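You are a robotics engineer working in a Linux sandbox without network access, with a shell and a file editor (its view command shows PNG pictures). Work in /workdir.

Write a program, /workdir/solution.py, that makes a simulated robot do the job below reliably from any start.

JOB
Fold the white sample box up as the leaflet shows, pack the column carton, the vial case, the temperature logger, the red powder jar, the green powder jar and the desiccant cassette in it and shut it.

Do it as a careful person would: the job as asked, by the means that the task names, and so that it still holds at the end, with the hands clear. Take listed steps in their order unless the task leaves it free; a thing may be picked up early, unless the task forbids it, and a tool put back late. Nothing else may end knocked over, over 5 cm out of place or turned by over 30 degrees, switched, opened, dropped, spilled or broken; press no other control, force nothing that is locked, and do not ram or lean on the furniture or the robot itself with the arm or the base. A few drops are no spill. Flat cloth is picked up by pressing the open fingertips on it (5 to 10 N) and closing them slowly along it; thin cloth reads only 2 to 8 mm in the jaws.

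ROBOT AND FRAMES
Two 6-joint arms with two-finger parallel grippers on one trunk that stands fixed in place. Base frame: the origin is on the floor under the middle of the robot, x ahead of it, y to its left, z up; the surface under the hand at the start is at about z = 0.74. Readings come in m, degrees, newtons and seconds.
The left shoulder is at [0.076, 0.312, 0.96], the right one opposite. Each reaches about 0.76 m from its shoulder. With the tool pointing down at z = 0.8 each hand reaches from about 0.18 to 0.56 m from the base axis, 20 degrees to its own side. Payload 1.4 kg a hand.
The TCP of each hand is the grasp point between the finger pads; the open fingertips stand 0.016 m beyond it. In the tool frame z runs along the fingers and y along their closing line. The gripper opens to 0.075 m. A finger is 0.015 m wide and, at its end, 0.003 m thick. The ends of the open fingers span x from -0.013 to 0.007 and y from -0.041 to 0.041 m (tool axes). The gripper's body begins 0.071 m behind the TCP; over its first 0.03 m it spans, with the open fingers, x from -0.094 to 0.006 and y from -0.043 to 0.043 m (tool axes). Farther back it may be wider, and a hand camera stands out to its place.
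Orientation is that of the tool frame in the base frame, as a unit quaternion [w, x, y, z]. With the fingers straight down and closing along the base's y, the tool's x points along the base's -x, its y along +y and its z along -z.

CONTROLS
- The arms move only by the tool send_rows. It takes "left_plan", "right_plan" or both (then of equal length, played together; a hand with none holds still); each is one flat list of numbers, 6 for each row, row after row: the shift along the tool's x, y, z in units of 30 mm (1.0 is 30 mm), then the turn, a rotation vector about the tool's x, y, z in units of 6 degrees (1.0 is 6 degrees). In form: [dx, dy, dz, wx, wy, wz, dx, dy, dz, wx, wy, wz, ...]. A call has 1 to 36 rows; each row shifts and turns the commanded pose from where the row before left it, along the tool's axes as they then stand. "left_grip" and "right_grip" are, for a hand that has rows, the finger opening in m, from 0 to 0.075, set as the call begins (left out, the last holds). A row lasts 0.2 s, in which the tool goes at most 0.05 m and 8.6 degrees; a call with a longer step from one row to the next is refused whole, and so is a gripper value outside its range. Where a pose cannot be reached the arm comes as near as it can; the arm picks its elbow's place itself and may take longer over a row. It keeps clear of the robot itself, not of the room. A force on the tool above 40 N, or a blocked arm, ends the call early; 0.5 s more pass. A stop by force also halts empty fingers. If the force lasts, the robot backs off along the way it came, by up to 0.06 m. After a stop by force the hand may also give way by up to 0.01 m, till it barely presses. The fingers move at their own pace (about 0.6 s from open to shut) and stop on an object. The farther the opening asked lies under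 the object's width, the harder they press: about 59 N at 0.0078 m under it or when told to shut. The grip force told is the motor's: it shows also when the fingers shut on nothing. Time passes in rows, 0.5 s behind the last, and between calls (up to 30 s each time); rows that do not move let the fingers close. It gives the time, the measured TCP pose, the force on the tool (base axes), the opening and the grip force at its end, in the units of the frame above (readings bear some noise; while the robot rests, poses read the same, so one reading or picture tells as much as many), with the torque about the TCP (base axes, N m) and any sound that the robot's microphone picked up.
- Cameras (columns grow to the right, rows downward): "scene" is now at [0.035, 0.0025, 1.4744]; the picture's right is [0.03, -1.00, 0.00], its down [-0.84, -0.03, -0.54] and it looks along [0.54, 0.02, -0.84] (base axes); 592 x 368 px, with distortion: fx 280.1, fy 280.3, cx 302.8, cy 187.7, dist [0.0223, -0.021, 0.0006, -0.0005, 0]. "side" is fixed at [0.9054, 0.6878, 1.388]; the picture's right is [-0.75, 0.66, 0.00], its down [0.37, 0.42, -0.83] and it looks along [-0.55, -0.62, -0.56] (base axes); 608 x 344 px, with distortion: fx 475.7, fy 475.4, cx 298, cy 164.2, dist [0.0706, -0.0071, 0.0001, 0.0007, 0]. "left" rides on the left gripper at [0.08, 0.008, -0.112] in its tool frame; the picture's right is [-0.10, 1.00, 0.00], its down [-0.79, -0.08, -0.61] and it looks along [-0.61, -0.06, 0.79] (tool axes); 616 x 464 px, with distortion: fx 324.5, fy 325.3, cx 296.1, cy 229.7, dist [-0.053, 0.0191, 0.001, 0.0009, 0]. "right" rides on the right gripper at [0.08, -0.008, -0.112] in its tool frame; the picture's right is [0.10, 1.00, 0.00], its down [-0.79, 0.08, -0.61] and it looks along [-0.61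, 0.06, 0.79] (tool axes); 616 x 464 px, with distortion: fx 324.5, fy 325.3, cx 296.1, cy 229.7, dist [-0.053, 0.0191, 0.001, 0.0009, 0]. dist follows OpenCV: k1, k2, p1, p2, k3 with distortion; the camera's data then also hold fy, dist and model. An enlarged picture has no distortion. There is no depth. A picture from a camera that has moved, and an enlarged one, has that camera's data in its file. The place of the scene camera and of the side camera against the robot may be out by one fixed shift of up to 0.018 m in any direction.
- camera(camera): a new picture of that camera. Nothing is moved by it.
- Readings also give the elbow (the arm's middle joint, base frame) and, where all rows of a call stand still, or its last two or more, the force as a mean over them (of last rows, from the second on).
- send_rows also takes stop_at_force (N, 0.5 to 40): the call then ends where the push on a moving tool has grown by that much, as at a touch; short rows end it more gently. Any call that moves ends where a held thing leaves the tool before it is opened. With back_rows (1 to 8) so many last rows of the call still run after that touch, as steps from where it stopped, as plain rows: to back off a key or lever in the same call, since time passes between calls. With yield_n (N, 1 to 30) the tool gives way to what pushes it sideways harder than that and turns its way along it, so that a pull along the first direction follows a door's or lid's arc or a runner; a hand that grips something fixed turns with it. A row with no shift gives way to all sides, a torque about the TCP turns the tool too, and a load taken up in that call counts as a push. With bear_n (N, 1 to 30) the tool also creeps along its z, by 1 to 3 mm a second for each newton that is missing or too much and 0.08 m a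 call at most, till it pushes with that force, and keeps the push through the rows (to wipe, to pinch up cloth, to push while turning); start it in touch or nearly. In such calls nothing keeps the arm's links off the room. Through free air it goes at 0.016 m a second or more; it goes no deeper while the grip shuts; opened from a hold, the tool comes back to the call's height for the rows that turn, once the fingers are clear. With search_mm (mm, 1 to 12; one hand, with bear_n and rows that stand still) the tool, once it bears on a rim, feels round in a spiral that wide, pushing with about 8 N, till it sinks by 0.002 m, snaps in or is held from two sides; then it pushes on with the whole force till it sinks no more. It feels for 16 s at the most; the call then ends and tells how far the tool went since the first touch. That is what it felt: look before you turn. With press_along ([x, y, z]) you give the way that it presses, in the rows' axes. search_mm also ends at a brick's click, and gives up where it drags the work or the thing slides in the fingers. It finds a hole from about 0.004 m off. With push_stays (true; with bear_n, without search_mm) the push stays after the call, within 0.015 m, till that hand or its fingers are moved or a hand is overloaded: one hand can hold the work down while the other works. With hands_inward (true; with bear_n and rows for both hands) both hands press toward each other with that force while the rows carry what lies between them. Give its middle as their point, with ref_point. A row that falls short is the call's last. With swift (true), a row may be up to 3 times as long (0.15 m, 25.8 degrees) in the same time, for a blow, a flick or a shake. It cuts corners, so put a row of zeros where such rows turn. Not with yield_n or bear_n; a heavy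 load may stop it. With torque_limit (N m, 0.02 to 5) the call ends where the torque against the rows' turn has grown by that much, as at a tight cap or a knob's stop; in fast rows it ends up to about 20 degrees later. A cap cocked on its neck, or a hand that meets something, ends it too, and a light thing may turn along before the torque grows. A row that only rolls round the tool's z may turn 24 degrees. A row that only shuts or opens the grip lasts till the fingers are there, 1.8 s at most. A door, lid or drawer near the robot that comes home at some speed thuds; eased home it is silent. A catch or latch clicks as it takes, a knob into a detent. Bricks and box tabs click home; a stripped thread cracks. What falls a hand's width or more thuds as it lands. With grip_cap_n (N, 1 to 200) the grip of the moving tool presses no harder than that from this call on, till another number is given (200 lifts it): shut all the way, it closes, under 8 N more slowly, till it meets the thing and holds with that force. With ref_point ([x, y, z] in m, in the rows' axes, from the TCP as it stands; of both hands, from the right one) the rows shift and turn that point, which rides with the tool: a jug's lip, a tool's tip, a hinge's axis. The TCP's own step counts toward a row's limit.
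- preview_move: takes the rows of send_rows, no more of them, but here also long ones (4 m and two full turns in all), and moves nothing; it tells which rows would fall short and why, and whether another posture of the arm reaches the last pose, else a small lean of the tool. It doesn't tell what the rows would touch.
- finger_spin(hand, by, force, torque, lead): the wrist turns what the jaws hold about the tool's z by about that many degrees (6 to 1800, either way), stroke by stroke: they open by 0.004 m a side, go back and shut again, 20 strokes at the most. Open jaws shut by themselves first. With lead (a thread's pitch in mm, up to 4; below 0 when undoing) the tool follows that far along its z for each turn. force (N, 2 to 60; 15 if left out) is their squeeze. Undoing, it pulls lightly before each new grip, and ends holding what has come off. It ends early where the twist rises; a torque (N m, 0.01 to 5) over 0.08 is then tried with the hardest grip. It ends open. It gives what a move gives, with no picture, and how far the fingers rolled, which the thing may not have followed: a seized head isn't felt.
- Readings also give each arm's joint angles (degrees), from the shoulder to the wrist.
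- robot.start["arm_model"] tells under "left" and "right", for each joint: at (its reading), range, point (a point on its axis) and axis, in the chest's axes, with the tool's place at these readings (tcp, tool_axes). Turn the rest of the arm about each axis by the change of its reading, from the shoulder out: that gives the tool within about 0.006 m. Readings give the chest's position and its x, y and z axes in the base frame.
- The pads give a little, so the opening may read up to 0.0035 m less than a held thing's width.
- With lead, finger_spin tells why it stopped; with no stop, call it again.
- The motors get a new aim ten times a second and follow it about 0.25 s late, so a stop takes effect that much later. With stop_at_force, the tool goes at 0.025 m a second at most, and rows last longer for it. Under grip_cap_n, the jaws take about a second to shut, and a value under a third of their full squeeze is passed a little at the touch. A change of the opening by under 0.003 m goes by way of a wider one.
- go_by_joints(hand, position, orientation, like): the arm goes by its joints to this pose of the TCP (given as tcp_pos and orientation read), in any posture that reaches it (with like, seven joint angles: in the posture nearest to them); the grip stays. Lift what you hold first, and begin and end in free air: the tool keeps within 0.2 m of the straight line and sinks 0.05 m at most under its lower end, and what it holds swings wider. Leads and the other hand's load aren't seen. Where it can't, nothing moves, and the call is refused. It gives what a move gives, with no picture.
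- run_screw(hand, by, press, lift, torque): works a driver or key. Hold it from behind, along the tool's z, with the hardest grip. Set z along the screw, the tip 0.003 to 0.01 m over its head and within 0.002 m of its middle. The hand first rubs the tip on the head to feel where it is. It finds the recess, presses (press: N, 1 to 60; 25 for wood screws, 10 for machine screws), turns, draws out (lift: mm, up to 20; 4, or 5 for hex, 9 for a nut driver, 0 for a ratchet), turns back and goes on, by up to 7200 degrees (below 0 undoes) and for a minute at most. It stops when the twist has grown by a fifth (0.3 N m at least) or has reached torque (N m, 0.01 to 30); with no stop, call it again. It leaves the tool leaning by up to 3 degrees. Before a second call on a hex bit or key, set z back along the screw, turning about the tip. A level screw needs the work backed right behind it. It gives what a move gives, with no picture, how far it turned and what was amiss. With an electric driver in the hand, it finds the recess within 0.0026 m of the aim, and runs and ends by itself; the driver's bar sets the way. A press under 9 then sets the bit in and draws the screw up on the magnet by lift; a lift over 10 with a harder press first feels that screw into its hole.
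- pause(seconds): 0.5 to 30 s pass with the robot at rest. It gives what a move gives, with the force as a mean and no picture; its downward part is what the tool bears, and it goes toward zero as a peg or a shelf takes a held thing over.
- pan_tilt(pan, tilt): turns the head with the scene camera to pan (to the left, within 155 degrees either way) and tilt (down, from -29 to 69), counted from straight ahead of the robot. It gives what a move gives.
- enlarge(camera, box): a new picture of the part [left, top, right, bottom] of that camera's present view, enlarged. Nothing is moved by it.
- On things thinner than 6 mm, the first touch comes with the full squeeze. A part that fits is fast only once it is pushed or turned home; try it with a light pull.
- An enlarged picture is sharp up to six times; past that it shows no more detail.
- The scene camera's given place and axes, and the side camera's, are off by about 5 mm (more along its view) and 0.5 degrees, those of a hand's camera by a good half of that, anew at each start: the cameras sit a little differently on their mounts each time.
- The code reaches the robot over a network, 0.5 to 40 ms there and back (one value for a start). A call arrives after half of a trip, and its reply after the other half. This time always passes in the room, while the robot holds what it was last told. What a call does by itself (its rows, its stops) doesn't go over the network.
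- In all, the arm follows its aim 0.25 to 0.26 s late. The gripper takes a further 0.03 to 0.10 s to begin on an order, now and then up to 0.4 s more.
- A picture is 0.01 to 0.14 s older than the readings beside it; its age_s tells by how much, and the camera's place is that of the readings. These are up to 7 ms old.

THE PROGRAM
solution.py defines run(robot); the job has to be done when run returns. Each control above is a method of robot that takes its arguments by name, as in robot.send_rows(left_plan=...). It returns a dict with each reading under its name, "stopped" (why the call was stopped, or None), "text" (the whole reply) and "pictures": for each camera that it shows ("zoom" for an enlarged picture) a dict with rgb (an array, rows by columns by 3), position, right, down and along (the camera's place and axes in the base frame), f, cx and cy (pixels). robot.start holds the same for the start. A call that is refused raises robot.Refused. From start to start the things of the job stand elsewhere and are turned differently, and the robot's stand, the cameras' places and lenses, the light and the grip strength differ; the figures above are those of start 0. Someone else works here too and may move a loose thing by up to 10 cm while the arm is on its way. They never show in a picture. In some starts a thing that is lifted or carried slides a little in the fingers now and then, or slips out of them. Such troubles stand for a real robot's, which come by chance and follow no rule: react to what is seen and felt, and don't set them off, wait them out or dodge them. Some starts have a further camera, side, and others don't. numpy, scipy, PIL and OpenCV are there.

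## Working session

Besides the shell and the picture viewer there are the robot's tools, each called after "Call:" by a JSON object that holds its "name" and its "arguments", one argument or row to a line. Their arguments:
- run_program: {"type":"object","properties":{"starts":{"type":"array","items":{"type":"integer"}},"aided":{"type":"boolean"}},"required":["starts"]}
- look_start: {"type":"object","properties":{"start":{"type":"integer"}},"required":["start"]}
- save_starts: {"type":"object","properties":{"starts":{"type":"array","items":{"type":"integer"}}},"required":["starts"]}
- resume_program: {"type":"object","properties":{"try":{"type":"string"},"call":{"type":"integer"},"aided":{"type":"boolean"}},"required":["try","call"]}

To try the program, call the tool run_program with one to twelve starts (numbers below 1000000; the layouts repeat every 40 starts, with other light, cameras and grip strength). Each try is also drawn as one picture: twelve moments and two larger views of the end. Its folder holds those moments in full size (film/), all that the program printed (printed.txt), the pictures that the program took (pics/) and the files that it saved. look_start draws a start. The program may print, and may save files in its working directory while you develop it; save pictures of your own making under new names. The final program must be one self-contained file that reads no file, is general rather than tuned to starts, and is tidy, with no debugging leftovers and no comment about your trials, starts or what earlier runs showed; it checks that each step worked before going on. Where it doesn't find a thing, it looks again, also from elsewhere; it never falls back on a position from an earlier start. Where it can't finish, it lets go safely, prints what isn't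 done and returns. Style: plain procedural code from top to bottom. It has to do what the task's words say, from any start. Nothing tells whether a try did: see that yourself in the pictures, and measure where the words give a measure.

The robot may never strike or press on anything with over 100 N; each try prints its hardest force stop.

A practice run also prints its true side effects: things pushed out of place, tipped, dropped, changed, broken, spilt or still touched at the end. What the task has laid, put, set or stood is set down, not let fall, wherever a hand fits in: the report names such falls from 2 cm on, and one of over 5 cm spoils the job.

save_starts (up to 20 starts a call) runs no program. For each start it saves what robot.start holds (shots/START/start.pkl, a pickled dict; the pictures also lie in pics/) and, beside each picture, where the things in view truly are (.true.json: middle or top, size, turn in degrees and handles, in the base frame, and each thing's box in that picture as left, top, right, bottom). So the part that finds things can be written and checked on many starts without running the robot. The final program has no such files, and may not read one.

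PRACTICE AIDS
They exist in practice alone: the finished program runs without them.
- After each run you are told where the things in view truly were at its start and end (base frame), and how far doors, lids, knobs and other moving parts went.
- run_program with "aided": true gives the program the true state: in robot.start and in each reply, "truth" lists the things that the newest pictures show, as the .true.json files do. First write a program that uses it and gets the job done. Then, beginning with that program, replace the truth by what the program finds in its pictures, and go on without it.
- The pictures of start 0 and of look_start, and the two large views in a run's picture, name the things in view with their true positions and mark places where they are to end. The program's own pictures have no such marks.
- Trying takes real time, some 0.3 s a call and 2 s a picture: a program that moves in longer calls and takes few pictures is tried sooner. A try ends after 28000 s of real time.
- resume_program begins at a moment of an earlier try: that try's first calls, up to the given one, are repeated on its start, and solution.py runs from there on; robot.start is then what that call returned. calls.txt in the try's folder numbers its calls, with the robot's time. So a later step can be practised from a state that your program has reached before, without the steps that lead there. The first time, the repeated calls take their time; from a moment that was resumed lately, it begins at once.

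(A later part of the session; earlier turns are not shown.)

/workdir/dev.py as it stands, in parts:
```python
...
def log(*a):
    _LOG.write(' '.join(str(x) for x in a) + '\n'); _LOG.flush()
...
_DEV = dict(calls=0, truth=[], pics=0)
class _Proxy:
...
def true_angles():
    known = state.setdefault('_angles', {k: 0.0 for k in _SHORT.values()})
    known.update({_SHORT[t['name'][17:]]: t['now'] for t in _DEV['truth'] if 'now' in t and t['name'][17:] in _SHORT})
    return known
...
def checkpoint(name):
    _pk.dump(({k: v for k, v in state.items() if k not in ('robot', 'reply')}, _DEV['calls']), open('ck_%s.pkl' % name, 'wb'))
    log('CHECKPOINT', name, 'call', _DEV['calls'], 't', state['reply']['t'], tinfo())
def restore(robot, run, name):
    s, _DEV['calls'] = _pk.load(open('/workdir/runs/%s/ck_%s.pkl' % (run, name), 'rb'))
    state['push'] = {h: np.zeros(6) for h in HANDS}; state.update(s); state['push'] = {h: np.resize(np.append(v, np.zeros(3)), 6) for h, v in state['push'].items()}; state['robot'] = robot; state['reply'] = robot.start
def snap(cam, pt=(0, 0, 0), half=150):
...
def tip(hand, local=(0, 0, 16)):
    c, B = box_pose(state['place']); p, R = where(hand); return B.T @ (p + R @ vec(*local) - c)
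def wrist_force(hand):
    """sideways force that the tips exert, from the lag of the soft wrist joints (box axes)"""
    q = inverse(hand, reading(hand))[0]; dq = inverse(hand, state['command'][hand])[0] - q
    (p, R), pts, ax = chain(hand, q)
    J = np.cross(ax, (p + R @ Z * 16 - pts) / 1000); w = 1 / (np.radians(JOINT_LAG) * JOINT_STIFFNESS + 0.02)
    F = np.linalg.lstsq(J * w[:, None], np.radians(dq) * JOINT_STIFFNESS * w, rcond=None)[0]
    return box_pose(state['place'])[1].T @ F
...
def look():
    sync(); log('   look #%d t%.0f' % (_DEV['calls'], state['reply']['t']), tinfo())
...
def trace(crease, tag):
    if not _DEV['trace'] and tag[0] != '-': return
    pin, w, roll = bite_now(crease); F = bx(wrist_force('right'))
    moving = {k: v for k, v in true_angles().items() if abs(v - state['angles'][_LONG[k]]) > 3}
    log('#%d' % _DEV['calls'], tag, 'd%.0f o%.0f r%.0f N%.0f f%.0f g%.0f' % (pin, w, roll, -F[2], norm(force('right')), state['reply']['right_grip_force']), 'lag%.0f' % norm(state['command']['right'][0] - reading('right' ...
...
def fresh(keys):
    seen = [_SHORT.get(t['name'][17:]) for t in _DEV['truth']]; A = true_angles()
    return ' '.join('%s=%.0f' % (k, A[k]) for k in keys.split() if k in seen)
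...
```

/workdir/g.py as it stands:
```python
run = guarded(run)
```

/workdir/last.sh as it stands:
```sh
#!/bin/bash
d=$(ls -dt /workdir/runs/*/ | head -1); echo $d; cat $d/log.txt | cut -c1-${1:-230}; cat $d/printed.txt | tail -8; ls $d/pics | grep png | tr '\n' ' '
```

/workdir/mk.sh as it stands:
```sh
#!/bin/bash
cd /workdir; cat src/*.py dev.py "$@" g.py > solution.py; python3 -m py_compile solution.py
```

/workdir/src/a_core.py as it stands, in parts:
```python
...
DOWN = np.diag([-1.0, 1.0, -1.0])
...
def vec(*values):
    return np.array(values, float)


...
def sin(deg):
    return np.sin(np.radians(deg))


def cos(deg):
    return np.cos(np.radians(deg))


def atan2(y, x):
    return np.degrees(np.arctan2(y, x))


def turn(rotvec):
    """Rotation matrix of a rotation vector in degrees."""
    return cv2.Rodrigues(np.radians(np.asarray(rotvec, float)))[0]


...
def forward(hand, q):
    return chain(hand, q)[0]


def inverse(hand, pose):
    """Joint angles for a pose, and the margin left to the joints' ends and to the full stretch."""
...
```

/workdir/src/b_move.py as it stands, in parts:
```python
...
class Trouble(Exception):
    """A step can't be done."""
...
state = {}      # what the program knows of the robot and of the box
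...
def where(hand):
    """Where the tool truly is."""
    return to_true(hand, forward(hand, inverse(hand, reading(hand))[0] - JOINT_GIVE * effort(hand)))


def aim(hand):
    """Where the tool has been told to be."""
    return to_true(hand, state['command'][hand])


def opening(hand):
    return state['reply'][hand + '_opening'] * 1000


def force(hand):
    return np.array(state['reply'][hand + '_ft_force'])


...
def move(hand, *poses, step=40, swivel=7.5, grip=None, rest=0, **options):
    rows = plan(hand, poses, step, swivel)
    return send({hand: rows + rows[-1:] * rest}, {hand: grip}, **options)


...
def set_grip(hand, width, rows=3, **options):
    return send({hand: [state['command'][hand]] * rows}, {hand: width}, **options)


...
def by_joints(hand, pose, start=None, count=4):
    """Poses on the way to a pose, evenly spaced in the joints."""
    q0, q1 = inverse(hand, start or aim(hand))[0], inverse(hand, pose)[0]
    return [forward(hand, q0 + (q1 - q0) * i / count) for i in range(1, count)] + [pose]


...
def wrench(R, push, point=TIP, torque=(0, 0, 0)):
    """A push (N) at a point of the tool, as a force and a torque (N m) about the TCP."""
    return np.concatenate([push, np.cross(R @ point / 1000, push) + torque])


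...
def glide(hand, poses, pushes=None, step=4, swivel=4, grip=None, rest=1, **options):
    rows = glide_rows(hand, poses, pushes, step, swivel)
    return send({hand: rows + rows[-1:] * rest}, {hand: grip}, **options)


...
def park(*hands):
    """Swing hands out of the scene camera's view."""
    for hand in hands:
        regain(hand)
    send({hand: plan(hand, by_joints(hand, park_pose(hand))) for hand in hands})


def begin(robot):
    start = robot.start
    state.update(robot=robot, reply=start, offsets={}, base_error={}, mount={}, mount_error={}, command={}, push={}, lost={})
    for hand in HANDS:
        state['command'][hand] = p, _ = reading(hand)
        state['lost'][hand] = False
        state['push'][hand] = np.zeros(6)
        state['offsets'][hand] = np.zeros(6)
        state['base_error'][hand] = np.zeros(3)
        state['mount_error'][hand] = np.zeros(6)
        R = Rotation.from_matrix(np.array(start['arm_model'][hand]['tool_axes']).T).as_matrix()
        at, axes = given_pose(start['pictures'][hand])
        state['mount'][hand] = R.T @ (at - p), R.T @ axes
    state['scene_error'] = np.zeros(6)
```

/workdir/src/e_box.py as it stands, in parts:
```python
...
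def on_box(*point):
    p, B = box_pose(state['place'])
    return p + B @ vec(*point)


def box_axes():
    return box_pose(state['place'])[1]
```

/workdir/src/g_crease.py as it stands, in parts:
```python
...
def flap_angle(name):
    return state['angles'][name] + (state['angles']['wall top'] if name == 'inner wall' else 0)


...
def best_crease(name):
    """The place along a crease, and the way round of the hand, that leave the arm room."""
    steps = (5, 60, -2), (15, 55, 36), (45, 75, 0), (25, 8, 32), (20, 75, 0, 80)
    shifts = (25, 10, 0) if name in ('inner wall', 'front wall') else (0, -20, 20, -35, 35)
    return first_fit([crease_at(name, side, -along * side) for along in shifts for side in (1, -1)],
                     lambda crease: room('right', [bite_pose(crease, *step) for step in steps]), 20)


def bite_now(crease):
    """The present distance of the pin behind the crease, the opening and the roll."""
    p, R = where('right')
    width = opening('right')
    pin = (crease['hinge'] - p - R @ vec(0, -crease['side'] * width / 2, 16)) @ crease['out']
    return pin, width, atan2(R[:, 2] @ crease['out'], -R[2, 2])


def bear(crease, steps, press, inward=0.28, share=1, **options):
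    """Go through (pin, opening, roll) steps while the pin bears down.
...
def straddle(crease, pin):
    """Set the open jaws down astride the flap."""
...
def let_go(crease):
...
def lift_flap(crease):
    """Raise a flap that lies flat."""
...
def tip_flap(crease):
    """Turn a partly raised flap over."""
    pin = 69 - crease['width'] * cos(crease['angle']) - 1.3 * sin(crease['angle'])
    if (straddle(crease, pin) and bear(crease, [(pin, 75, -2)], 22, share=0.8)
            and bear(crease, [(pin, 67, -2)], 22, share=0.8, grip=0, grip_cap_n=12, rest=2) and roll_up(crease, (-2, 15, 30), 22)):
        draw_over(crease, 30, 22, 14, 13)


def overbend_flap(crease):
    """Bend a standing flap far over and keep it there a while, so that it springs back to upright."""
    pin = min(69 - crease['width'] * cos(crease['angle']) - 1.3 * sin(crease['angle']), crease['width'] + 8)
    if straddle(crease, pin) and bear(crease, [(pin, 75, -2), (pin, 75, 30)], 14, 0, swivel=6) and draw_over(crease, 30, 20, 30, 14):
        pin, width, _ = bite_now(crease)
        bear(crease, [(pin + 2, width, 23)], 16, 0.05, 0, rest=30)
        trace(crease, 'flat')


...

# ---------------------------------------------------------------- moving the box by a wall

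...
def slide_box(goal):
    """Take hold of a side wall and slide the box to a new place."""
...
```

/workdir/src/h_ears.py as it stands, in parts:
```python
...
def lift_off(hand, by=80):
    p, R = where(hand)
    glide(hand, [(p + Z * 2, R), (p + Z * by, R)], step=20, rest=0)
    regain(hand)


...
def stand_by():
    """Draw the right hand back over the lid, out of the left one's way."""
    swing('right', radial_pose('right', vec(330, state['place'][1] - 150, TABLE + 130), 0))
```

Call:
{"name": "resume_program", "arguments": {
  "try": "062_start17",
  "call": 303,
  "aided": true
}}

```text
start 17: the program ran to its end; ended at 614 s after 6 calls; force stops 0; side effects: sample box is still touched; sample box front is still touched; sample box inner is still touched; picture: runs/066_start17/film.png
truly, at the start (base frame, m): white sample box middle [0.433, -0.177, 0.741], turned 175.0 degrees; column carton middle [0.537, 0.143, 0.754], turned -93.0 degrees; white sample box inside top [0.433, -0.178, 0.743], turned 175.0 degrees; vial case middle [0.471, 0.191, 0.754], turned -102.0 degrees; temperature logger middle [0.462, 0.098, 0.752], turned -16.0 degrees; red powder jar middle [0.4, 0.206, 0.754], turned -96.0 degrees; green powder jar middle [0.39, 0.107, 0.754], turned -96.0 degrees; desiccant cassette middle [0.338, 0.162, 0.753], turned -101.0 degrees; steel sample tray middle [0.437, 0.152, 0.746], turned -96.0 degrees; white sample box right front ear middle [0.317, -0.054, 0.741], turned to -0.0 degrees (shut 90.0, open 0.0); white sample box right side middle [0.307, -0.166, 0.741], turned to 0.0 degrees (shut 90.0, open 0.0); white sample box inner wall middle [0.446, -0.012, 0.741], turned to -0.0 degrees (shut 90.0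, open 0.0); white sample box wall top middle [0.444, -0.039, 0.741], turned to -0.0 degrees (shut 90.0, open 0.0); white sample box front wall middle [0.442, -0.066, 0.741], turned to -0.0 degrees (shut 90.0, open 0.0); white sample box right back ear middle [0.299, -0.276, 0.741], turned to 0.0 degrees (shut 90.0, open 0.0); white sample box back wall middle [0.424, -0.287, 0.741], turned to -0.0 degrees (shut 90.0, open 0.0)
truly, at the end (base frame, m): white sample box middle [0.407, -0.21, 0.742], turned -179.0 degrees; column carton middle [0.537, 0.143, 0.754], turned -93.0 degrees; white sample box inside top [0.407, -0.212, 0.743], turned -179.0 degrees; vial case middle [0.471, 0.191, 0.754], turned -102.0 degrees; temperature logger middle [0.462, 0.098, 0.752], turned -16.0 degrees; red powder jar middle [0.4, 0.206, 0.754], turned -96.0 degrees; green powder jar middle [0.39, 0.107, 0.754], turned -96.0 degrees; desiccant cassette middle [0.338, 0.162, 0.753], turned -101.0 degrees; white sample box right front ear middle [0.332, -0.128, 0.767], turned to 89.9 degrees (shut 90.0, open 0.0); white sample box left front ear middle [0.478, -0.125, 0.767], turned to 89.9 degrees (shut 90.0, open 0.0); white sample box front wall middle [0.405, -0.124, 0.766], turned to 90.4 degrees (shut 90.0, open 0.0); white sample box inner wall middle [0.405, -0.131, 0.77], turned to 120.3 degrees (shut 90.0, open 0.0); white sample box wall top middle [0.405, -0.127, 0.792], turned to 54.3 degrees (shut 90.0, open 0.0); white sample box right side middle [0.304, -0.212, 0.766], turned to 87.9 degrees (shut 90.0, open 0.0); white sample box left side middle [0.509, -0.208, 0.766], turned to 87.7 degrees (shut 90.0, open 0.0); white sample box right back ear middle [0.333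, -0.297, 0.766], turned to 85.0 degrees (shut 90.0, open 0.0)
truly, parts that move: white sample box right front ear turns from 90 (shut) to 0 (open) degrees: -0 at the start, -0 to 89.9 on the way, 89.9 at the end; white sample box right side turns from 90 (shut) to 0 (open) degrees: 0 at the start, 0 to 87.9 on the way, 87.9 at the end; white sample box inner wall turns from 90 (shut) to 0 (open) degrees: -0 at the start, -0 to 121.6 on the way, 120.3 at the end; white sample box wall top turns from 90 (shut) to 0 (open) degrees: -0 at the start, -0 to 58.1 on the way, 54.3 at the end; white sample box front wall turns from 90 (shut) to 0 (open) degrees: -0 at the start, -0 to 90.6 on the way, 90.4 at the end; white sample box right back ear turns from 90 (shut) to 0 (open) degrees: 0 at the start, 0 to 85.1 on the way, 85 at the end; white sample box back wall turns from 90 (shut) to 0 (open) degrees: -0 at the start, -0 to -0 on the way, 0 at the end; white sample box right lid wing turns from 90 (shut) to 0 (open) degrees: 0.2 at the start, 0.2 to 0.2 on the way, 0.2 at the end
```

```bash
cd /workdir && ./last.sh
```

```text
/workdir/runs/066_start17/
   look #303 t604 nS=88 fS~88 nFE=90 fFE~90 nBE=85 fBE~85 F=91 T=58 I=122 box [ 407. -213.    1.]
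CHECKPOINT above call 307 t 610.9 nS=88 fS=88 nFE=90 fFE~90 nBE=85 fBE=85 F=91 T=58 I=121 box [ 407. -213.    1.]
loose [86.2 83.4 63.6] [-1.7 -0.7 -0.2] o13.3 g4 [-1.  0.  1.] F=90.5 T=52.4 I=121.5 nS=87.9 fS=87.7
  #309 STOP row 5 (left hand): the held thing left the tool; the comman of 5
10 [84.4 82.2 58.4] [-0.5 -0.4  0.6] o13.0 g3 [-1.  0.  1.] F=90.4 T=54.3 I=120.3 nS=87.9 fS=87.7ls: cannot access '/workdir/runs/066_start17//pics': No such file or directory
```

```bash
cd /workdir && cat > e32.py <<'EOF'
def run(robot):
    robot = _Proxy(robot); restore(robot, '066_start17', 'above'); look(); _DEV['trace'] = False
    R = box_axes() @ turn(X * 6) @ turn(Y * 8) @ turn(-Z * 65) @ DOWN
    def on(z): return on_box(86, 83, z) - R @ vec(-3, 0, 16), R
    def say(tag): log(tag, tip('right', (-3, 0, 16)), force('right'), 'o%.1f g%.0f' % (opening('left'), state['reply']['left_grip_force']), wrist_force('left').round(), ' '.join('%s=%.1f' % (k, true_angles()[k]) for k in 'F T I nS fS'.split()))
    p, Q = where('left'); glide('left', [(p, Q)], grip=0, grip_cap_n=6, rest=5); say('loose')
    for N, rest in ((10, 2), (20, 4), (30, 10), (30, 25)):
        ok = glide('right', [on(53)], [wrench(R, -Z * N)], rest=rest); say(N)
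    checkpoint('pressed')
    for w in (14, 18, 24, 30, 18, 12, 0, 14, 0, 14):
        set_grip('left', w, rows=6, grip_cap_n=30); say('w%d' % w)
    snap('side', (0, 60, 30), 130)
EOF
./mk.sh e32.py
```

```text
(no output)
```

Call:
{"name": "resume_program", "arguments": {
  "try": "066_start17",
  "call": 307,
  "aided": true
}}

```text
start 17: the program ran to its end; ended at 645 s after 16 calls; force stops 0; side effects: sample box roll is still touched; picture: runs/067_start17/film.png
truly, at the start (base frame, m): white sample box middle [0.433, -0.177, 0.741], turned 175.0 degrees; column carton middle [0.537, 0.143, 0.754], turned -93.0 degrees; white sample box inside top [0.433, -0.178, 0.743], turned 175.0 degrees; vial case middle [0.471, 0.191, 0.754], turned -102.0 degrees; temperature logger middle [0.462, 0.098, 0.752], turned -16.0 degrees; red powder jar middle [0.4, 0.206, 0.754], turned -96.0 degrees; green powder jar middle [0.39, 0.107, 0.754], turned -96.0 degrees; desiccant cassette middle [0.338, 0.162, 0.753], turned -101.0 degrees; steel sample tray middle [0.437, 0.152, 0.746], turned -96.0 degrees; white sample box right front ear middle [0.317, -0.054, 0.741], turned to -0.0 degrees (shut 90.0, open 0.0); white sample box right side middle [0.307, -0.166, 0.741], turned to 0.0 degrees (shut 90.0, open 0.0); white sample box inner wall middle [0.446, -0.012, 0.741], turned to -0.0 degrees (shut 90.0, open 0.0); white sample box wall top middle [0.444, -0.039, 0.741], turned to -0.0 degrees (shut 90.0, open 0.0); white sample box front wall middle [0.442, -0.066, 0.741], turned to -0.0 degrees (shut 90.0, open 0.0); white sample box right back ear middle [0.299, -0.276, 0.741], turned to 0.0 degrees (shut 90.0, open 0.0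); white sample box back wall middle [0.424, -0.287, 0.741], turned to -0.0 degrees (shut 90.0, open 0.0)
truly, at the end (base frame, m): white sample box middle [0.407, -0.213, 0.742], turned -178.0 degrees; column carton middle [0.537, 0.143, 0.754], turned -93.0 degrees; white sample box inside top [0.407, -0.214, 0.743], turned -178.0 degrees; vial case middle [0.471, 0.191, 0.754], turned -102.0 degrees; temperature logger middle [0.462, 0.098, 0.752], turned -16.0 degrees; red powder jar middle [0.4, 0.206, 0.754], turned -96.0 degrees; green powder jar middle [0.39, 0.107, 0.754], turned -96.0 degrees; desiccant cassette middle [0.338, 0.162, 0.753], turned -101.0 degrees; white sample box right front ear middle [0.332, -0.132, 0.766], turned to 89.9 degrees (shut 90.0, open 0.0); white sample box front wall middle [0.405, -0.126, 0.766], turned to 90.4 degrees (shut 90.0, open 0.0); white sample box inner wall middle [0.405, -0.133, 0.766], turned to 90.8 degrees (shut 90.0, open 0.0); white sample box wall top middle [0.405, -0.13, 0.789], turned to 89.8 degrees (shut 90.0, open 0.0); white sample box right side middle [0.306, -0.216, 0.766], turned to 89.2 degrees (shut 90.0, open 0.0); white sample box left side middle [0.509, -0.21, 0.766], turned to 89.2 degrees (shut 90.0, open 0.0); white sample box right back ear middle [0.335, -0.3, 0.766], turned to 85.0 degrees (shut 90.0, open 0.0); white sample box left back ear middle [0.485, -0.296, 0.766], turned to 85.2 degrees (shut 90.0, open 0.0)
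truly, parts that move: white sample box right front ear turns from 90 (shut) to 0 (open) degrees: -0 at the start, -0 to 90 on the way, 89.9 at the end; white sample box right side turns from 90 (shut) to 0 (open) degrees: 0 at the start, 0 to 89.2 on the way, 89.2 at the end; white sample box inner wall turns from 90 (shut) to 0 (open) degrees: -0 at the start, -0 to 121.6 on the way, 90.8 at the end; white sample box wall top turns from 90 (shut) to 0 (open) degrees: -0 at the start, -0 to 89.8 on the way, 89.8 at the end; white sample box front wall turns from 90 (shut) to 0 (open) degrees: -0 at the start, -0 to 90.6 on the way, 90.4 at the end; white sample box right back ear turns from 90 (shut) to 0 (open) degrees: 0 at the start, 0 to 85.1 on the way, 85 at the end; white sample box back wall turns from 90 (shut) to 0 (open) degrees: -0 at the start, -0 to -0 on the way, 0 at the end; white sample box right lid wing turns from 90 (shut) to 0 (open) degrees: 0.2 at the start, 0.2 to 0.2 on the way, 0.2 at the end
```

```bash
cd /workdir && ./last.sh
```

```text
/workdir/runs/067_start17/
   look #307 t611 nS=88 fS=88 nFE=90 fFE~90 nBE=85 fBE=85 F=91 T=58 I=121 box [ 407. -213.    1.]
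loose [86.3 83.2 63.6] [-2.2 -1.3  0. ] o9.2 g8 [-1.  0.  1.] F=90.5 T=59.1 I=120.3 nS=87.9 fS=87.9
10 [86.2 81.9 54.5] [ 2.5 -0.8 14.9] o9.2 g8 [-1.  0.  1.] F=90.5 T=59.9 I=119.5 nS=88.0 fS=87.9
20 [85.  81.1 52.6] [-1.8 -1.2 22.5] o9.2 g8 [-1.  0.  1.] F=90.5 T=60.7 I=118.8 nS=88.0 fS=88.0
30 [80.8 80.5 45.4] [-1.  -0.8 29.8] o9.2 g8 [-1.  0.  1.] F=90.4 T=65.5 I=114.3 nS=88.2 fS=88.2
30 [81.7 80.4 47.3] [-0.6 -0.3 28.9] o9.2 g9 [-1.  0.  1.] F=90.4 T=73.2 I=107.0 nS=88.5 fS=88.5
CHECKPOINT pressed call 312 t 625.6 nS=88 fS=88 nFE=90 fFE~90 nBE=85 fBE=85 F=90 T=73 I=107 box [ 407. -213.    2.]
  #313 TEXT ['heard: click, click']
w14 [81.8 80.  46.9] [-2.1 -1.2 28.9] o14.3 g0 [-1.  0.  1.] F=90.3 T=84.4 I=94.8 nS=89.0 fS=89.0
w18 [81.9 80.  46.8] [-0.8 -0.6 29.2] o18.1 g0 [-1.  0.  0.] F=90.3 T=85.7 I=94.8 nS=89.1 fS=89.1
w24 [81.9 79.9 46.7] [-1.  -1.3 28.4] o24.1 g0 [-1.  0.  1.] F=90.3 T=86.3 I=94.2 nS=89.1 fS=89.1
w30 [81.9 79.9 46.7] [-0.6  0.2 28.4] o30.1 g0 [-1.  0.  1.] F=90.4 T=87.5 I=93.1 nS=89.1 fS=89.1
w18 [81.9 79.9 46.8] [-1.4 -1.6 28.6] o18.3 g0 [-1.  1.  2.] F=90.4 T=88.7 I=91.9 nS=89.2 fS=89.2
w12 [81.9 79.8 46.8] [-0.6 -1.4 28.3] o12.3 g0 [-1.  1.  2.] F=90.5 T=89.3 I=91.3 nS=89.2 fS=89.2
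w0 [81.9 79.9 46.7] [-0.5 -0.7 28.3] o8.5 g37 [-1.  1.  2.] F=90.4 T=89.5 I=91.2 nS=89.2 fS=89.2
w14 [81.9 79.9 46.7] [-1.  -0.8 28.4] o13.7 g0 [-1.  1.  2.] F=90.4 T=89.6 I=91.0 nS=89.2 fS=89.2
w0 [81.9 79.9 46.7] [-0.9 -0.7 29.4] o8.7 g29 [-1.  1.  2.] F=90.4 T=89.7 I=91.0 nS=89.2 fS=89.2
w14 [81.9 79.9 46.7] [-0.6 -0.3 29. ] o13.7 g0 [-1.  1.  2.] F=90.4 T=89.8 I=90.8 nS=89.2 fS=89.2
387_zoom.png 
```

```bash
cd /workdir && tail -3 runs/067_start17/calls.txt | cut -c1-150 && python3 - <<'EOF'
s=open('/workdir/src/g_crease.py').read()
old=s[s.index("def overbend_flap(crease):"):s.index("# ---------------------------------------------------------------- moving the box by a wall")]
new='''def overbend_flap(crease, target):
    """Bend a standing flap far over and keep it there a while, so that it springs back to upright."""
    def step(angle, roll):
        pin, slope = bite_now(crease)[0], -sin(angle) / cos(angle)
        return pin, (0.4 + slope * pin) / (sin(roll) + slope * cos(roll)), roll

    wall = crease['name'] in ('near wall', 'far wall')
    pin = min(70 - crease['width'] * cos(crease['angle']) - 1.3 * sin(crease['angle']), crease['width'] + 15)
    if not (straddle(crease, pin) and bear(crease, [(pin, 75, -2), (pin, 75, 26)], 16, 0.15, swivel=5)):
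        return
    press = 25 if wall else 18
    for angle, roll, N, inward, share, rest in ((112, 27, 18, 0.2, 1, 0), (target - 20, 28, 18, 0.15, 0.5, 0), (target - 8, 25, press, 0.08, 0, 1),
                                                (target, 20, press, 0.08, -0.5 if wall else 0, 26)):
        goal = step(angle, roll)
        if not bear(crease, [goal], N, inward, share, rest=rest, grip=goal[1], grip_cap_n=40):
            return
        trace(crease, 'flat %d o%.0f r%.0f' % (angle, goal[1], goal[2]))


def crease_flap(name, least, target=154):
    """Work a flap until it stands at `least` degrees or more by itself."""
    for _ in range(9):
        if flap_angle(name) >= least:
            return
        crease = best_crease(name)
        trace(crease, '-- ' + name)
        if crease['angle'] < 13:
            lift_flap(crease)
        elif crease['angle'] < 55:
            tip_flap(crease)
        else:
            overbend_flap(crease, target)
            target += 4
        let_go(crease)
        look()
    if flap_angle(name) < least:
        raise Trouble('the %s would not stay up' % name)


'''
open('/workdir/src/g_crease.py','w').write(s.replace(old,new))
EOF
cat > e33.py <<'EOF'
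def run(robot):
    robot = _Proxy(robot); restore(robot, '067_start17', 'pressed'); _DEV['calls'] = 313; look()
    set_grip('left', 26, rows=20, grip_cap_n=200); log(fresh('F T I nS fS'))
    lift_off('right'); stand_by(); lift_off('left', 90); park('left'); look(); checkpoint('hem')
    crease_flap('near wing', 88, 156); crease_flap('far wing', 88, 156); checkpoint('wings')
    crease_flap('lid flap', 50); checkpoint('flap60'); crease_flap('lid flap', 88, 160); checkpoint('flap90')
    snap('side', (0, -100, 30), 220)
EOF
./mk.sh e33.py
```

```text
321 642.6 s send_rows
322 644.5 s send_rows
323 644.6 s enlarge
```

Call:
{"name": "resume_program", "arguments": {
  "try": "067_start17",
  "call": 313,
  "aided": true
}}

```text
start 17: the program ran to its end; ended at 839 s after 120 calls; force stops 1, the hardest at 40 N; side effects: none; picture: runs/068_start17/film.png
truly, at the start (base frame, m): white sample box middle [0.433, -0.177, 0.741], turned 175.0 degrees; column carton middle [0.537, 0.143, 0.754], turned -93.0 degrees; white sample box inside top [0.433, -0.178, 0.743], turned 175.0 degrees; vial case middle [0.471, 0.191, 0.754], turned -102.0 degrees; temperature logger middle [0.462, 0.098, 0.752], turned -16.0 degrees; red powder jar middle [0.4, 0.206, 0.754], turned -96.0 degrees; green powder jar middle [0.39, 0.107, 0.754], turned -96.0 degrees; desiccant cassette middle [0.338, 0.162, 0.753], turned -101.0 degrees; steel sample tray middle [0.437, 0.152, 0.746], turned -96.0 degrees; white sample box right front ear middle [0.317, -0.054, 0.741], turned to -0.0 degrees (shut 90.0, open 0.0); white sample box right side middle [0.307, -0.166, 0.741], turned to 0.0 degrees (shut 90.0, open 0.0); white sample box inner wall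 middle [0.446, -0.012, 0.741], turned to -0.0 degrees (shut 90.0, open 0.0); white sample box wall top middle [0.444, -0.039, 0.741], turned to -0.0 degrees (shut 90.0, open 0.0); white sample box front wall middle [0.442, -0.066, 0.741], turned to -0.0 degrees (shut 90.0, open 0.0); white sample box right back ear middle [0.299, -0.276, 0.741], turned to 0.0 degrees (shut 90.0, open 0.0); white sample box back wall middle [0.424, -0.287, 0.741], turned to -0.0 degrees (shut 90.0, open 0.0)
truly, at the end (base frame, m): white sample box middle [0.407, -0.204, 0.742], turned -176.0 degrees; column carton middle [0.537, 0.143, 0.754], turned -93.0 degrees; white sample box inside top [0.407, -0.206, 0.743], turned -176.0 degrees; vial case middle [0.471, 0.191, 0.754], turned -102.0 degrees; temperature logger middle [0.462, 0.098, 0.752], turned -16.0 degrees; red powder jar middle [0.4, 0.206, 0.754], turned -96.0 degrees; green powder jar middle [0.39, 0.107, 0.754], turned -96.0 degrees; desiccant cassette middle [0.338, 0.162, 0.753], turned -101.0 degrees; white sample box right front ear middle [0.329, -0.125, 0.766], turned to 89.6 degrees (shut 90.0, open 0.0); white sample box inner wall middle [0.402, -0.124, 0.767], turned to 93.9 degrees (shut 90.0, open 0.0); white sample box front wall middle [0.401, -0.117, 0.766], turned to 89.4 degrees (shut 90.0, open 0.0); white sample box wall top middle [0.402, -0.12, 0.79], turned to 85.2 degrees (shut 90.0, open 0.0); white sample box left lid wing middle [0.523, -0.416, 0.759], turned to 70.9 degrees (shut 90.0, open 0.0); white sample box right side middle [0.305, -0.21, 0.766], turned to 89.0 degrees (shut 90.0, open 0.0); white sample box left back ear middle [0.487, -0.285, 0.766], turned to 85.1 degrees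 (shut 90.0, open 0.0); white sample box lid middle [0.42, -0.42, 0.741], turned to 0.1 degrees (shut 90.0, open 0.0)
truly, parts that move: white sample box right front ear turns from 90 (shut) to 0 (open) degrees: -0 at the start, -0 to 90 on the way, 89.6 at the end; white sample box right side turns from 90 (shut) to 0 (open) degrees: 0 at the start, 0 to 89.1 on the way, 89 at the end; white sample box inner wall turns from 90 (shut) to 0 (open) degrees: -0 at the start, -0 to 121.6 on the way, 93.9 at the end; white sample box wall top turns from 90 (shut) to 0 (open) degrees: -0 at the start, -0 to 86.8 on the way, 85.2 at the end; white sample box front wall turns from 90 (shut) to 0 (open) degrees: -0 at the start, -0 to 90.6 on the way, 89.4 at the end; white sample box right back ear turns from 90 (shut) to 0 (open) degrees: 0 at the start, 0 to 85.1 on the way, 85 at the end; white sample box back wall turns from 90 (shut) to 0 (open) degrees: -0 at the start, -0.2 to -0 on the way, -0.1 at the end; white sample box right lid wing turns from 90 (shut) to 0 (open) degrees: 0.2 at the start, 0 to 168.7 on the way, 96.7 at the end
```

```bash
cd /workdir && ./last.sh 170
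```

```text
/workdir/runs/068_start17/
   look #313 t628 nS=89 fS=89 nFE=90 fFE~90 nBE=85 fBE=85 F=90 T=84 I=95 box [ 407. -213.    2.]
F=90 T=87 I=94 nS=89 fS=89
  #316 TEXT ['right hand out of reach, approached as far as the arm can: row 2 (row 2: the arm would meet the other arm; short by 0.022 m and 4.0 degrees)']
  #317 TEXT ['left hand out of reach, approached as far as the arm can: row 1 (row 1: the arm would meet the other arm; short by 0.006 m and 1.0 degrees)']
  REFUSED go_by_joints it found no way there; nothing moved
  REFUSED go_by_joints it found no way there; nothing moved
  #320 TEXT ['left hand out of reach, approached as far as the arm can: row 1 (row 1: the arm would meet the other arm; short by 0.037 m and 2.0 degrees)']
   look #320 t638 nS=89 fS=89 nFE=90 fFE~90 nBE=85 fBE=85 F=89 T=86 I=94 box [ 407. -213.    2.]
CHECKPOINT hem call 320 t 637.6 nS=89 fS=89 nFE=90 fFE~90 nBE=85 fBE=85 F=89 T=86 I=94 box [ 407. -213.    2.]
#320 -- near wing d167 o3 r9 N-0 f2 g0 lag0  b0
  #322 TEXT ['right hand out of reach, approached as far as the arm can: row 1 (row 1: the arm would meet the other arm; short by 0.024 m and 2.0 degrees)']
  #323 TEXT ['right hand out of reach, approached as far as the arm can: row 5 (row 5: the arm would meet the other arm; short by 0.003 m and 0.0 degrees)']
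  REFUSED go_by_joints it found no way there; nothing moved
   look #324 t641 nS=89 fS=89 nFE=90 fFE~90 nBE~85 fBE=85 F=89 T=86 I=94 box [ 407. -213.    2.]
#324 -- near wing d196 o74 r9 N-0 f1 g0 lag0  b0
  REFUSED go_by_joints it found no way there; nothing moved
  REFUSED go_by_joints it found no way there; nothing moved
#332 firm d23 o67 r-2 N25 f26 g13 lag29  b1
#333 roll d22 o64 r15 N28 f29 g14 lag60 nW=28 b1
#334 roll d21 o24 r31 N23 f22 g0 lag85 nW=22 b1
   look #336 t660 nS=89 fS~89 nFE=90 fFE~90 nBE=85 fBE~85 F=89 T=86 I=94 nW=22 box [ 406. -213.    1.]
#336 -- near wing d24 o75 r-1 N-1 f1 g0 lag1  b0
#341 roll d24 o56 r15 N27 f24 g9 lag57 nW=52 b0
#342 roll d20 o45 r31 N25 f25 g8 lag93 nW=76 b-1
#343 draw d16 o29 r32 N27 f24 g0 lag100 nW=95 b-3
#344 draw d16 o14 r30 N29 f27 g0 lag95 nW=116 b-3
#345 open d19 o74 r30 N12 f13 g0 lag24 nW=59 b-3
   look #346 t677 nS=89 fS~89 nFE=90 fFE~90 nBE=85 fBE~85 F=89 T=86 I=94 nW=59 box [ 409. -212.    2.]
#346 -- near wing d9 o74 r0 N-3 f1 g0 lag2  b0
#350 flat 112 o40 r27 d29 o40 r30 N21 f20 g0 lag73  b-10
#351 flat 136 o22 r28 d23 o26 r30 N27 f25 g24 lag73 nW=63 b-13
#352 flat 148 o15 r25 d21 o17 r26 N27 f26 g19 lag63 nW=72 b-13
  #353 STOP row 3 (right hand): the force on the tool passed its limit  of 31
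   look #355 t690 nS=89 fS~89 nFE=90 fFE~90 nBE=85 fBE~85 F=89 T=86 I=94 nW=59 box [ 424. -204.    7.]
#355 -- near wing d-6 o75 r-1 N-0 f0 g0 lag1  b0
#359 flat 112 o39 r27 d39 o38 r28 N21 f20 g0 lag67 nW=56 b1
#360 flat 140 o27 r28 d39 o26 r28 N21 f21 g0 lag67 nW=56 b1
#361 flat 152 o23 r25 d38 o22 r25 N20 f21 g0 lag55 nW=56 b1
#362 flat 160 o21 r20 d38 o20 r20 N20 f20 g0 lag46 nW=56 b1
#363 open d39 o75 r19 N10 f12 g0 lag22 nW=41 b1
   look #364 t710 nS=89 fS~89 nFE=90 fFE~90 nBE=85 fBE~85 F=89 T=86 I=94 nW=45 box [ 422. -205.    6.]
#364 -- near wing d29 o75 r0 N-1 f2 g0 lag3  b0
#369 roll d32 o31 r15 N27 f24 g8 lag61 nW=131 b1
#370 roll d32 o9 r30 N26 f23 g21 lag96 nW=169 b1
#371 open d35 o74 r30 N12 f11 g0 lag27 nW=88 b1
   look #372 t724 nS=89 fS~89 nFE=90 fFE~90 nBE=85 fBE~85 F=89 T=85 I=94 nW=88 box [ 421. -205.    6.]
#372 -- near wing d26 o75 r0 N0 f1 g0 lag1  b0
#376 flat 112 o47 r27 d46 o47 r28 N21 f20 g0 lag67 nW=115 b0
#377 flat 144 o31 r28 d44 o30 r29 N22 f19 g0 lag68 nW=145 b0
#378 flat 156 o24 r25 d43 o24 r25 N20 f18 g0 lag55 nW=157 b0
#379 flat 164 o21 r20 d43 o20 r20 N20 f19 g0 lag46 nW=165 b0
#380 open d44 o74 r20 N11 f12 g0 lag22 nW=97 b0
   look #381 t744 nS=89 fS~89 nFE=90 fFE~90 nBE=85 fBE~85 F=89 T=85 I=94 nW=97 box [ 420. -205.    6.]
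#381 -- far wing d171 o74 r-0 N-3 f2 g0 lag4  b-0
#387 firm d26 o61 r-4 N27 f25 g12 lag114  b1
#388 roll d20 o28 r14 N22 f21 g0 lag96 fW=8 b1
#389 roll d19 o0 r32 N17 f19 g40 lag102 fW=8 b2
#390 open d18 o74 r32 N13 f12 g0 lag76 fW=8 b2
   look #391 t768 nS=89 fS~89 nFE=90 fFE~90 nBE~85 fBE=85 F=89 T=85 I=94 nW~97 fW=8 box [ 423. -205.    6.]
#391 -- far wing d20 o74 r0 N-1 f3 g0 lag3  b-0
#396 firm d26 o61 r-3 N27 f25 g14 lag115  b-0
#397 roll d18 o50 r17 N20 f19 g7 lag107 fW=36 b-1
#398 roll d11 o36 r35 N14 f13 g13 lag111 fW=47 b-10
#399 open d10 o74 r35 N10 f6 g0 lag64 fW=20 b-10
   look #400 t786 nS=89 fS~89 nFE=90 fFE~90 nBE~85 fBE=85 F=89 T=85 I=94 nW~97 fW=20 box [ 413. -206.    6.]
#400 -- far wing d2 o75 r0 N-1 f1 g0 lag3  b-0
#405 roll d38 o63 r15 N26 f25 g8 lag108 fW=56 b1
#406 roll d29 o23 r30 N13 f9 g1 lag85 fW=118 b-0
#407 draw d25 o15 r31 N14 f17 g2 lag98 fW=122 b-3
#408 open d24 o74 r31 N15 f16 g0 lag72 fW=67 b-3
   look #409 t805 nS=89 fS~89 nFE=90 fFE~90 nBE~85 fBE=85 F=89 T=85 I=94 nW~97 fW=67 box [ 411. -206.    5.]
#409 -- far wing d20 o75 r0 N-1 f3 g0 lag4  b-0
#413 flat 112 o55 r27 d52 o54 r28 N16 f17 g0 lag93 fW=97 b-2
#414 flat 136 o39 r28 d50 o38 r28 N13 f14 g0 lag76 fW=117 b-2
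#415 flat 148 o32 r25 d48 o32 r25 N13 f13 g2 lag76 fW=118 b-4
#416 flat 156 o28 r20 d45 o29 r21 N15 f16 g3 lag92 fW=121 b-4
#417 open d45 o75 r21 N14 f14 g0 lag57 fW=71 b-5
   look #418 t827 nS=89 fS~89 nFE=90 fFE~90 nBE~85 fBE=85 F=89 T=85 I=94 nW~97 fW=71 box [ 407. -204.    4.]
#418 -- far wing d-58 o75 r0 N-0 f3 g0 lag5  b-0
  #419 TEXT ['right hand out of reach, approached as far as the arm can: row 3 (row 3: joint 6 at its end (1 is at the shoulder); short by 0.002 m and 6.0 degrees)']
  #420 TEXT ['right hand out of reach, approached as far as the arm can: row 1 (row 1: joint 6 at its end (1 is at the shoulder); short by 0.004 m and 7.0 degrees)']
   look #421 t830 nS=89 fS~89 nFE=90 fFE~90 nBE~85 fBE=85 F=89 T=85 I=94 nW~97 fW=71 box [ 407. -204.    4.]
#421 -- far wing d-50 o75 r-1 N-0 f1 g0 lag3  b-0
  #422 TEXT ['right hand out of reach, approached as far as the arm can: row 1 (row 1: joint 6 at its end (1 is at the shoulder); short by 0.003 m and 6.0 degrees)']
  #423 TEXT ['right hand out of reach, approached as far as the arm can: row 1 (row 1: joint 6 at its end (1 is at the shoulder); short by 0.003 m and 7.0 degrees)']
   look #424 t832 nS=89 fS~89 nFE=90 fFE~90 nBE~85 fBE=85 F=89 T=85 I=94 nW~97 fW=71 box [ 407. -204.    4.]
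#424 -- far wing d-51 o75 r-0 N-0 f1 g0 lag0  b-0
  #425 TEXT ['right hand out of reach, approached as far as the arm can: row 1 (row 1: joint 6 at its end (1 is at the shoulder); short by 0.003 m and 6.0 degrees)']
  #426 TEXT ['right hand out of reach, approached as far as the arm can: row 1 (row 1: joint 6 at its end (1 is at the shoulder); short by 0.003 m and 7.0 degrees)']
   look #427 t834 nS=89 fS~89 nFE=90 fFE~90 nBE~85 fBE=85 F=89 T=85 I=94 nW~97 fW=71 box [ 407. -204.    4.]
#427 -- far wing d-51 o75 r-0 N-0 f1 g0 lag1  b-0
  #428 TEXT ['right hand out of reach, approached as far as the arm can: row 1 (row 1: joint 6 at its end (1 is at the shoulder); short by 0.003 m and 7.0 degrees)']
  #429 TEXT ['right hand out of reach, approached as far as the arm can: row 1 (row 1: joint 6 at its end (1 is at the shoulder); short by 0.003 m and 7.0 degrees)']
   look #430 t837 nS=89 fS~89 nFE=90 fFE~90 nBE~85 fBE=85 F=89 T=85 I=94 nW~97 fW=71 box [ 407. -204.    4.]
#430 -- far wing d-51 o75 r-0 N-0 f1 g0 lag1  b-0
  #431 TEXT ['right hand out of reach, approached as far as the arm can: row 1 (row 1: joint 6 at its end (1 is at the shoulder); short by 0.004 m and 7.0 degrees)']
  #432 TEXT ['right hand out of reach, approached as far as the arm can: row 1 (row 1: joint 6 at its end (1 is at the shoulder); short by 0.003 m and 7.0 degrees)']
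   look #433 t839 nS=89 fS~89 nFE=90 fFE~90 nBE~85 fBE=85 F=89 T=85 I=94 nW~97 fW=71 box [ 407. -204.    4.]
Traceback (most recent call last):
  File "solution.py", line 1141, in run
    try: f(robot)
         ~^^^^^^^
  File "solution.py", line 1160, in run
    crease_flap('near wing', 88, 156); crease_flap('far wing', 88, 156); checkpoint('wings')
                                       ~~~~~~~~~~~^^^^^^^^^^^^^^^^^^^^^
  File "solution.py", line 894, in crease_flap
    raise Trouble('the %s would not stay up' % name)
<run_path>.Trouble: the far wing would not stay up
ls: cannot access '/workdir/runs/068_start17//pics': No such file or directory
```

```bash
cd /workdir && python3 - <<'EOF'
s=open('/workdir/src/g_crease.py').read()
old=s[s.index("def overbend_flap(crease, target):"):s.index("def crease_flap(")]
new='''def overbend_flap(crease, target):
    """Bend a standing flap far over and keep it there a while, so that it springs back to upright."""
    def step(angle, most):
        pin, radius, slope = bite_now(crease)[0], 0.68 * crease['width'], -sin(angle) / cos(angle)
        roll = min(atan2(radius * sin(angle), pin + radius * cos(angle)), most)
        return pin, (0.4 + slope * pin) / (sin(roll) + slope * cos(roll)), roll

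    pin = min(70 - crease['width'] * cos(crease['angle']) - 1.3 * sin(crease['angle']), crease['width'] + 15)
    if not (straddle(crease, pin) and bear(crease, [(pin, 75, -2), (pin, 75, 10)], 18, 0.15, swivel=5)):
        return
    press, share = (25, -0.5) if crease['name'] in ('near wall', 'far wall') else (18, 0)
    stages = ((77, 26, 18, 0.22, 1, 0), (112, 27, 18, 0.2, 1, 0), (target - 20, 28, 18, 0.15, 0.5, 0), (target - 8, 25, press, 0.08, 0, 1),
              (target, 20, press, 0.08, share, 26))
    for angle, roll, press, inward, share, rest in stages[crease['angle'] > 70:]:
        goal = step(angle, roll)
        if not bear(crease, [goal], press, inward, share, rest=rest, grip=goal[1], grip_cap_n=40):
            return
        trace(crease, 'flat %d o%.0f r%.0f' % (angle, goal[1], goal[2]))


'''
s=s.replace(old,new).replace("elif crease['angle'] < 55:","elif crease['angle'] < 45:")
open('/workdir/src/g_crease.py','w').write(s)
s=open('/workdir/src/b_move.py').read()
s=s.replace('''def begin(robot):''','''def withdraw(hand, by=35):
    """Turn the whole arm outward about its base."""
    q = inverse(hand, aim(hand))[0]
    return move(hand, *by_joints(hand, forward(hand, q - vec(by, 0, 0, 0, 0, 0))))


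def begin(robot):''')
open('/workdir/src/b_move.py','w').write(s)
EOF
cat > e33.py <<'EOF'
def run(robot):
    robot = _Proxy(robot); restore(robot, '067_start17', 'pressed'); _DEV['calls'] = 313; look()
    set_grip('left', 26, rows=20, grip_cap_n=200); log(fresh('F T I nS fS'))
    lift_off('right', 50); withdraw('right'); lift_off('left', 90); park('left'); look(); checkpoint('hem')
    slide_box(vec(355, -125, 0))
    crease_flap('near wing', 88, 157); crease_flap('far wing', 88, 157); checkpoint('wings')
    crease_flap('lid flap', 50); checkpoint('flap60'); crease_flap('lid flap', 88, 160); checkpoint('flap90')
    snap('side', (0, -100, 30), 220)
EOF
./mk.sh e33.py
```

```text
(no output)
```

Call:
{"name": "resume_program", "arguments": {
  "try": "067_start17",
  "call": 313,
  "aided": true
}}

```text
start 17: the program ran to its end; ended at 705 s after 48 calls; force stops 0; side effects: none; picture: runs/069_start17/film.png
truly, at the start (base frame, m): white sample box middle [0.433, -0.177, 0.741], turned 175.0 degrees; column carton middle [0.537, 0.143, 0.754], turned -93.0 degrees; white sample box inside top [0.433, -0.178, 0.743], turned 175.0 degrees; vial case middle [0.471, 0.191, 0.754], turned -102.0 degrees; temperature logger middle [0.462, 0.098, 0.752], turned -16.0 degrees; red powder jar middle [0.4, 0.206, 0.754], turned -96.0 degrees; green powder jar middle [0.39, 0.107, 0.754], turned -96.0 degrees; desiccant cassette middle [0.338, 0.162, 0.753], turned -101.0 degrees; steel sample tray middle [0.437, 0.152, 0.746], turned -96.0 degrees; white sample box right front ear middle [0.317, -0.054, 0.741], turned to -0.0 degrees (shut 90.0, open 0.0); white sample box right side middle [0.307, -0.166, 0.741], turned to 0.0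 degrees (shut 90.0, open 0.0); white sample box inner wall middle [0.446, -0.012, 0.741], turned to -0.0 degrees (shut 90.0, open 0.0); white sample box wall top middle [0.444, -0.039, 0.741], turned to -0.0 degrees (shut 90.0, open 0.0); white sample box front wall middle [0.442, -0.066, 0.741], turned to -0.0 degrees (shut 90.0, open 0.0); white sample box right back ear middle [0.299, -0.276, 0.741], turned to 0.0 degrees (shut 90.0, open 0.0); white sample box back wall middle [0.424, -0.287, 0.741], turned to -0.0 degrees (shut 90.0, open 0.0)
truly, at the end (base frame, m): white sample box middle [0.355, -0.127, 0.742], turned 179.0 degrees; column carton middle [0.537, 0.143, 0.754], turned -93.0 degrees; white sample box inside top [0.354, -0.129, 0.743], turned 179.0 degrees; vial case middle [0.471, 0.191, 0.754], turned -102.0 degrees; temperature logger middle [0.462, 0.098, 0.752], turned -16.0 degrees; red powder jar middle [0.4, 0.206, 0.754], turned -96.0 degrees; green powder jar middle [0.39, 0.107, 0.754], turned -96.0 degrees; desiccant cassette middle [0.338, 0.162, 0.753], turned -101.0 degrees; white sample box right lid wing middle [0.237, -0.345, 0.743], turned to 6.1 degrees (shut 90.0, open 0.0); white sample box lid middle [0.352, -0.343, 0.741], turned to 0.0 degrees (shut 90.0, open 0.0); white sample box right back ear middle [0.279, -0.212, 0.766], turned to 85.1 degrees (shut 90.0, open 0.0); white sample box lid flap middle [0.351, -0.445, 0.742], turned to 0.3 degrees (shut 90.0, open 0.0); white sample box back wall middle [0.353, -0.238, 0.742], turned to -0.0 degrees (shut 90.0, open 0.0); white sample box right side middle [0.253, -0.126, 0.766], turned to 89.1 degrees (shut 90.0, open 0.0); white sample box left back ear middle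 [0.429, -0.213, 0.766], turned to 85.2 degrees (shut 90.0, open 0.0); white sample box left lid wing middle [0.468, -0.348, 0.742], turned to 0.1 degrees (shut 90.0, open 0.0)
truly, parts that move: white sample box right front ear turns from 90 (shut) to 0 (open) degrees: -0 at the start, -0 to 89.8 on the way, 89.6 at the end; white sample box right side turns from 90 (shut) to 0 (open) degrees: 0 at the start, 0 to 89.1 on the way, 89.1 at the end; white sample box inner wall turns from 90 (shut) to 0 (open) degrees: -0 at the start, -0 to 94.8 on the way, 93.5 at the end; white sample box wall top turns from 90 (shut) to 0 (open) degrees: -0 at the start, -0 to 86.8 on the way, 85.6 at the end; white sample box front wall turns from 90 (shut) to 0 (open) degrees: -0 at the start, -0 to 90.4 on the way, 89.4 at the end; white sample box right back ear turns from 90 (shut) to 0 (open) degrees: 0 at the start, 0 to 85.1 on the way, 85.1 at the end; white sample box back wall turns from 90 (shut) to 0 (open) degrees: -0 at the start, -0.7 to -0 on the way, -0 at the end; white sample box left side turns from 90 (shut) to 0 (open) degrees: 89 at the start, 89 to 89.1 on the way, 89.1 at the end
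```

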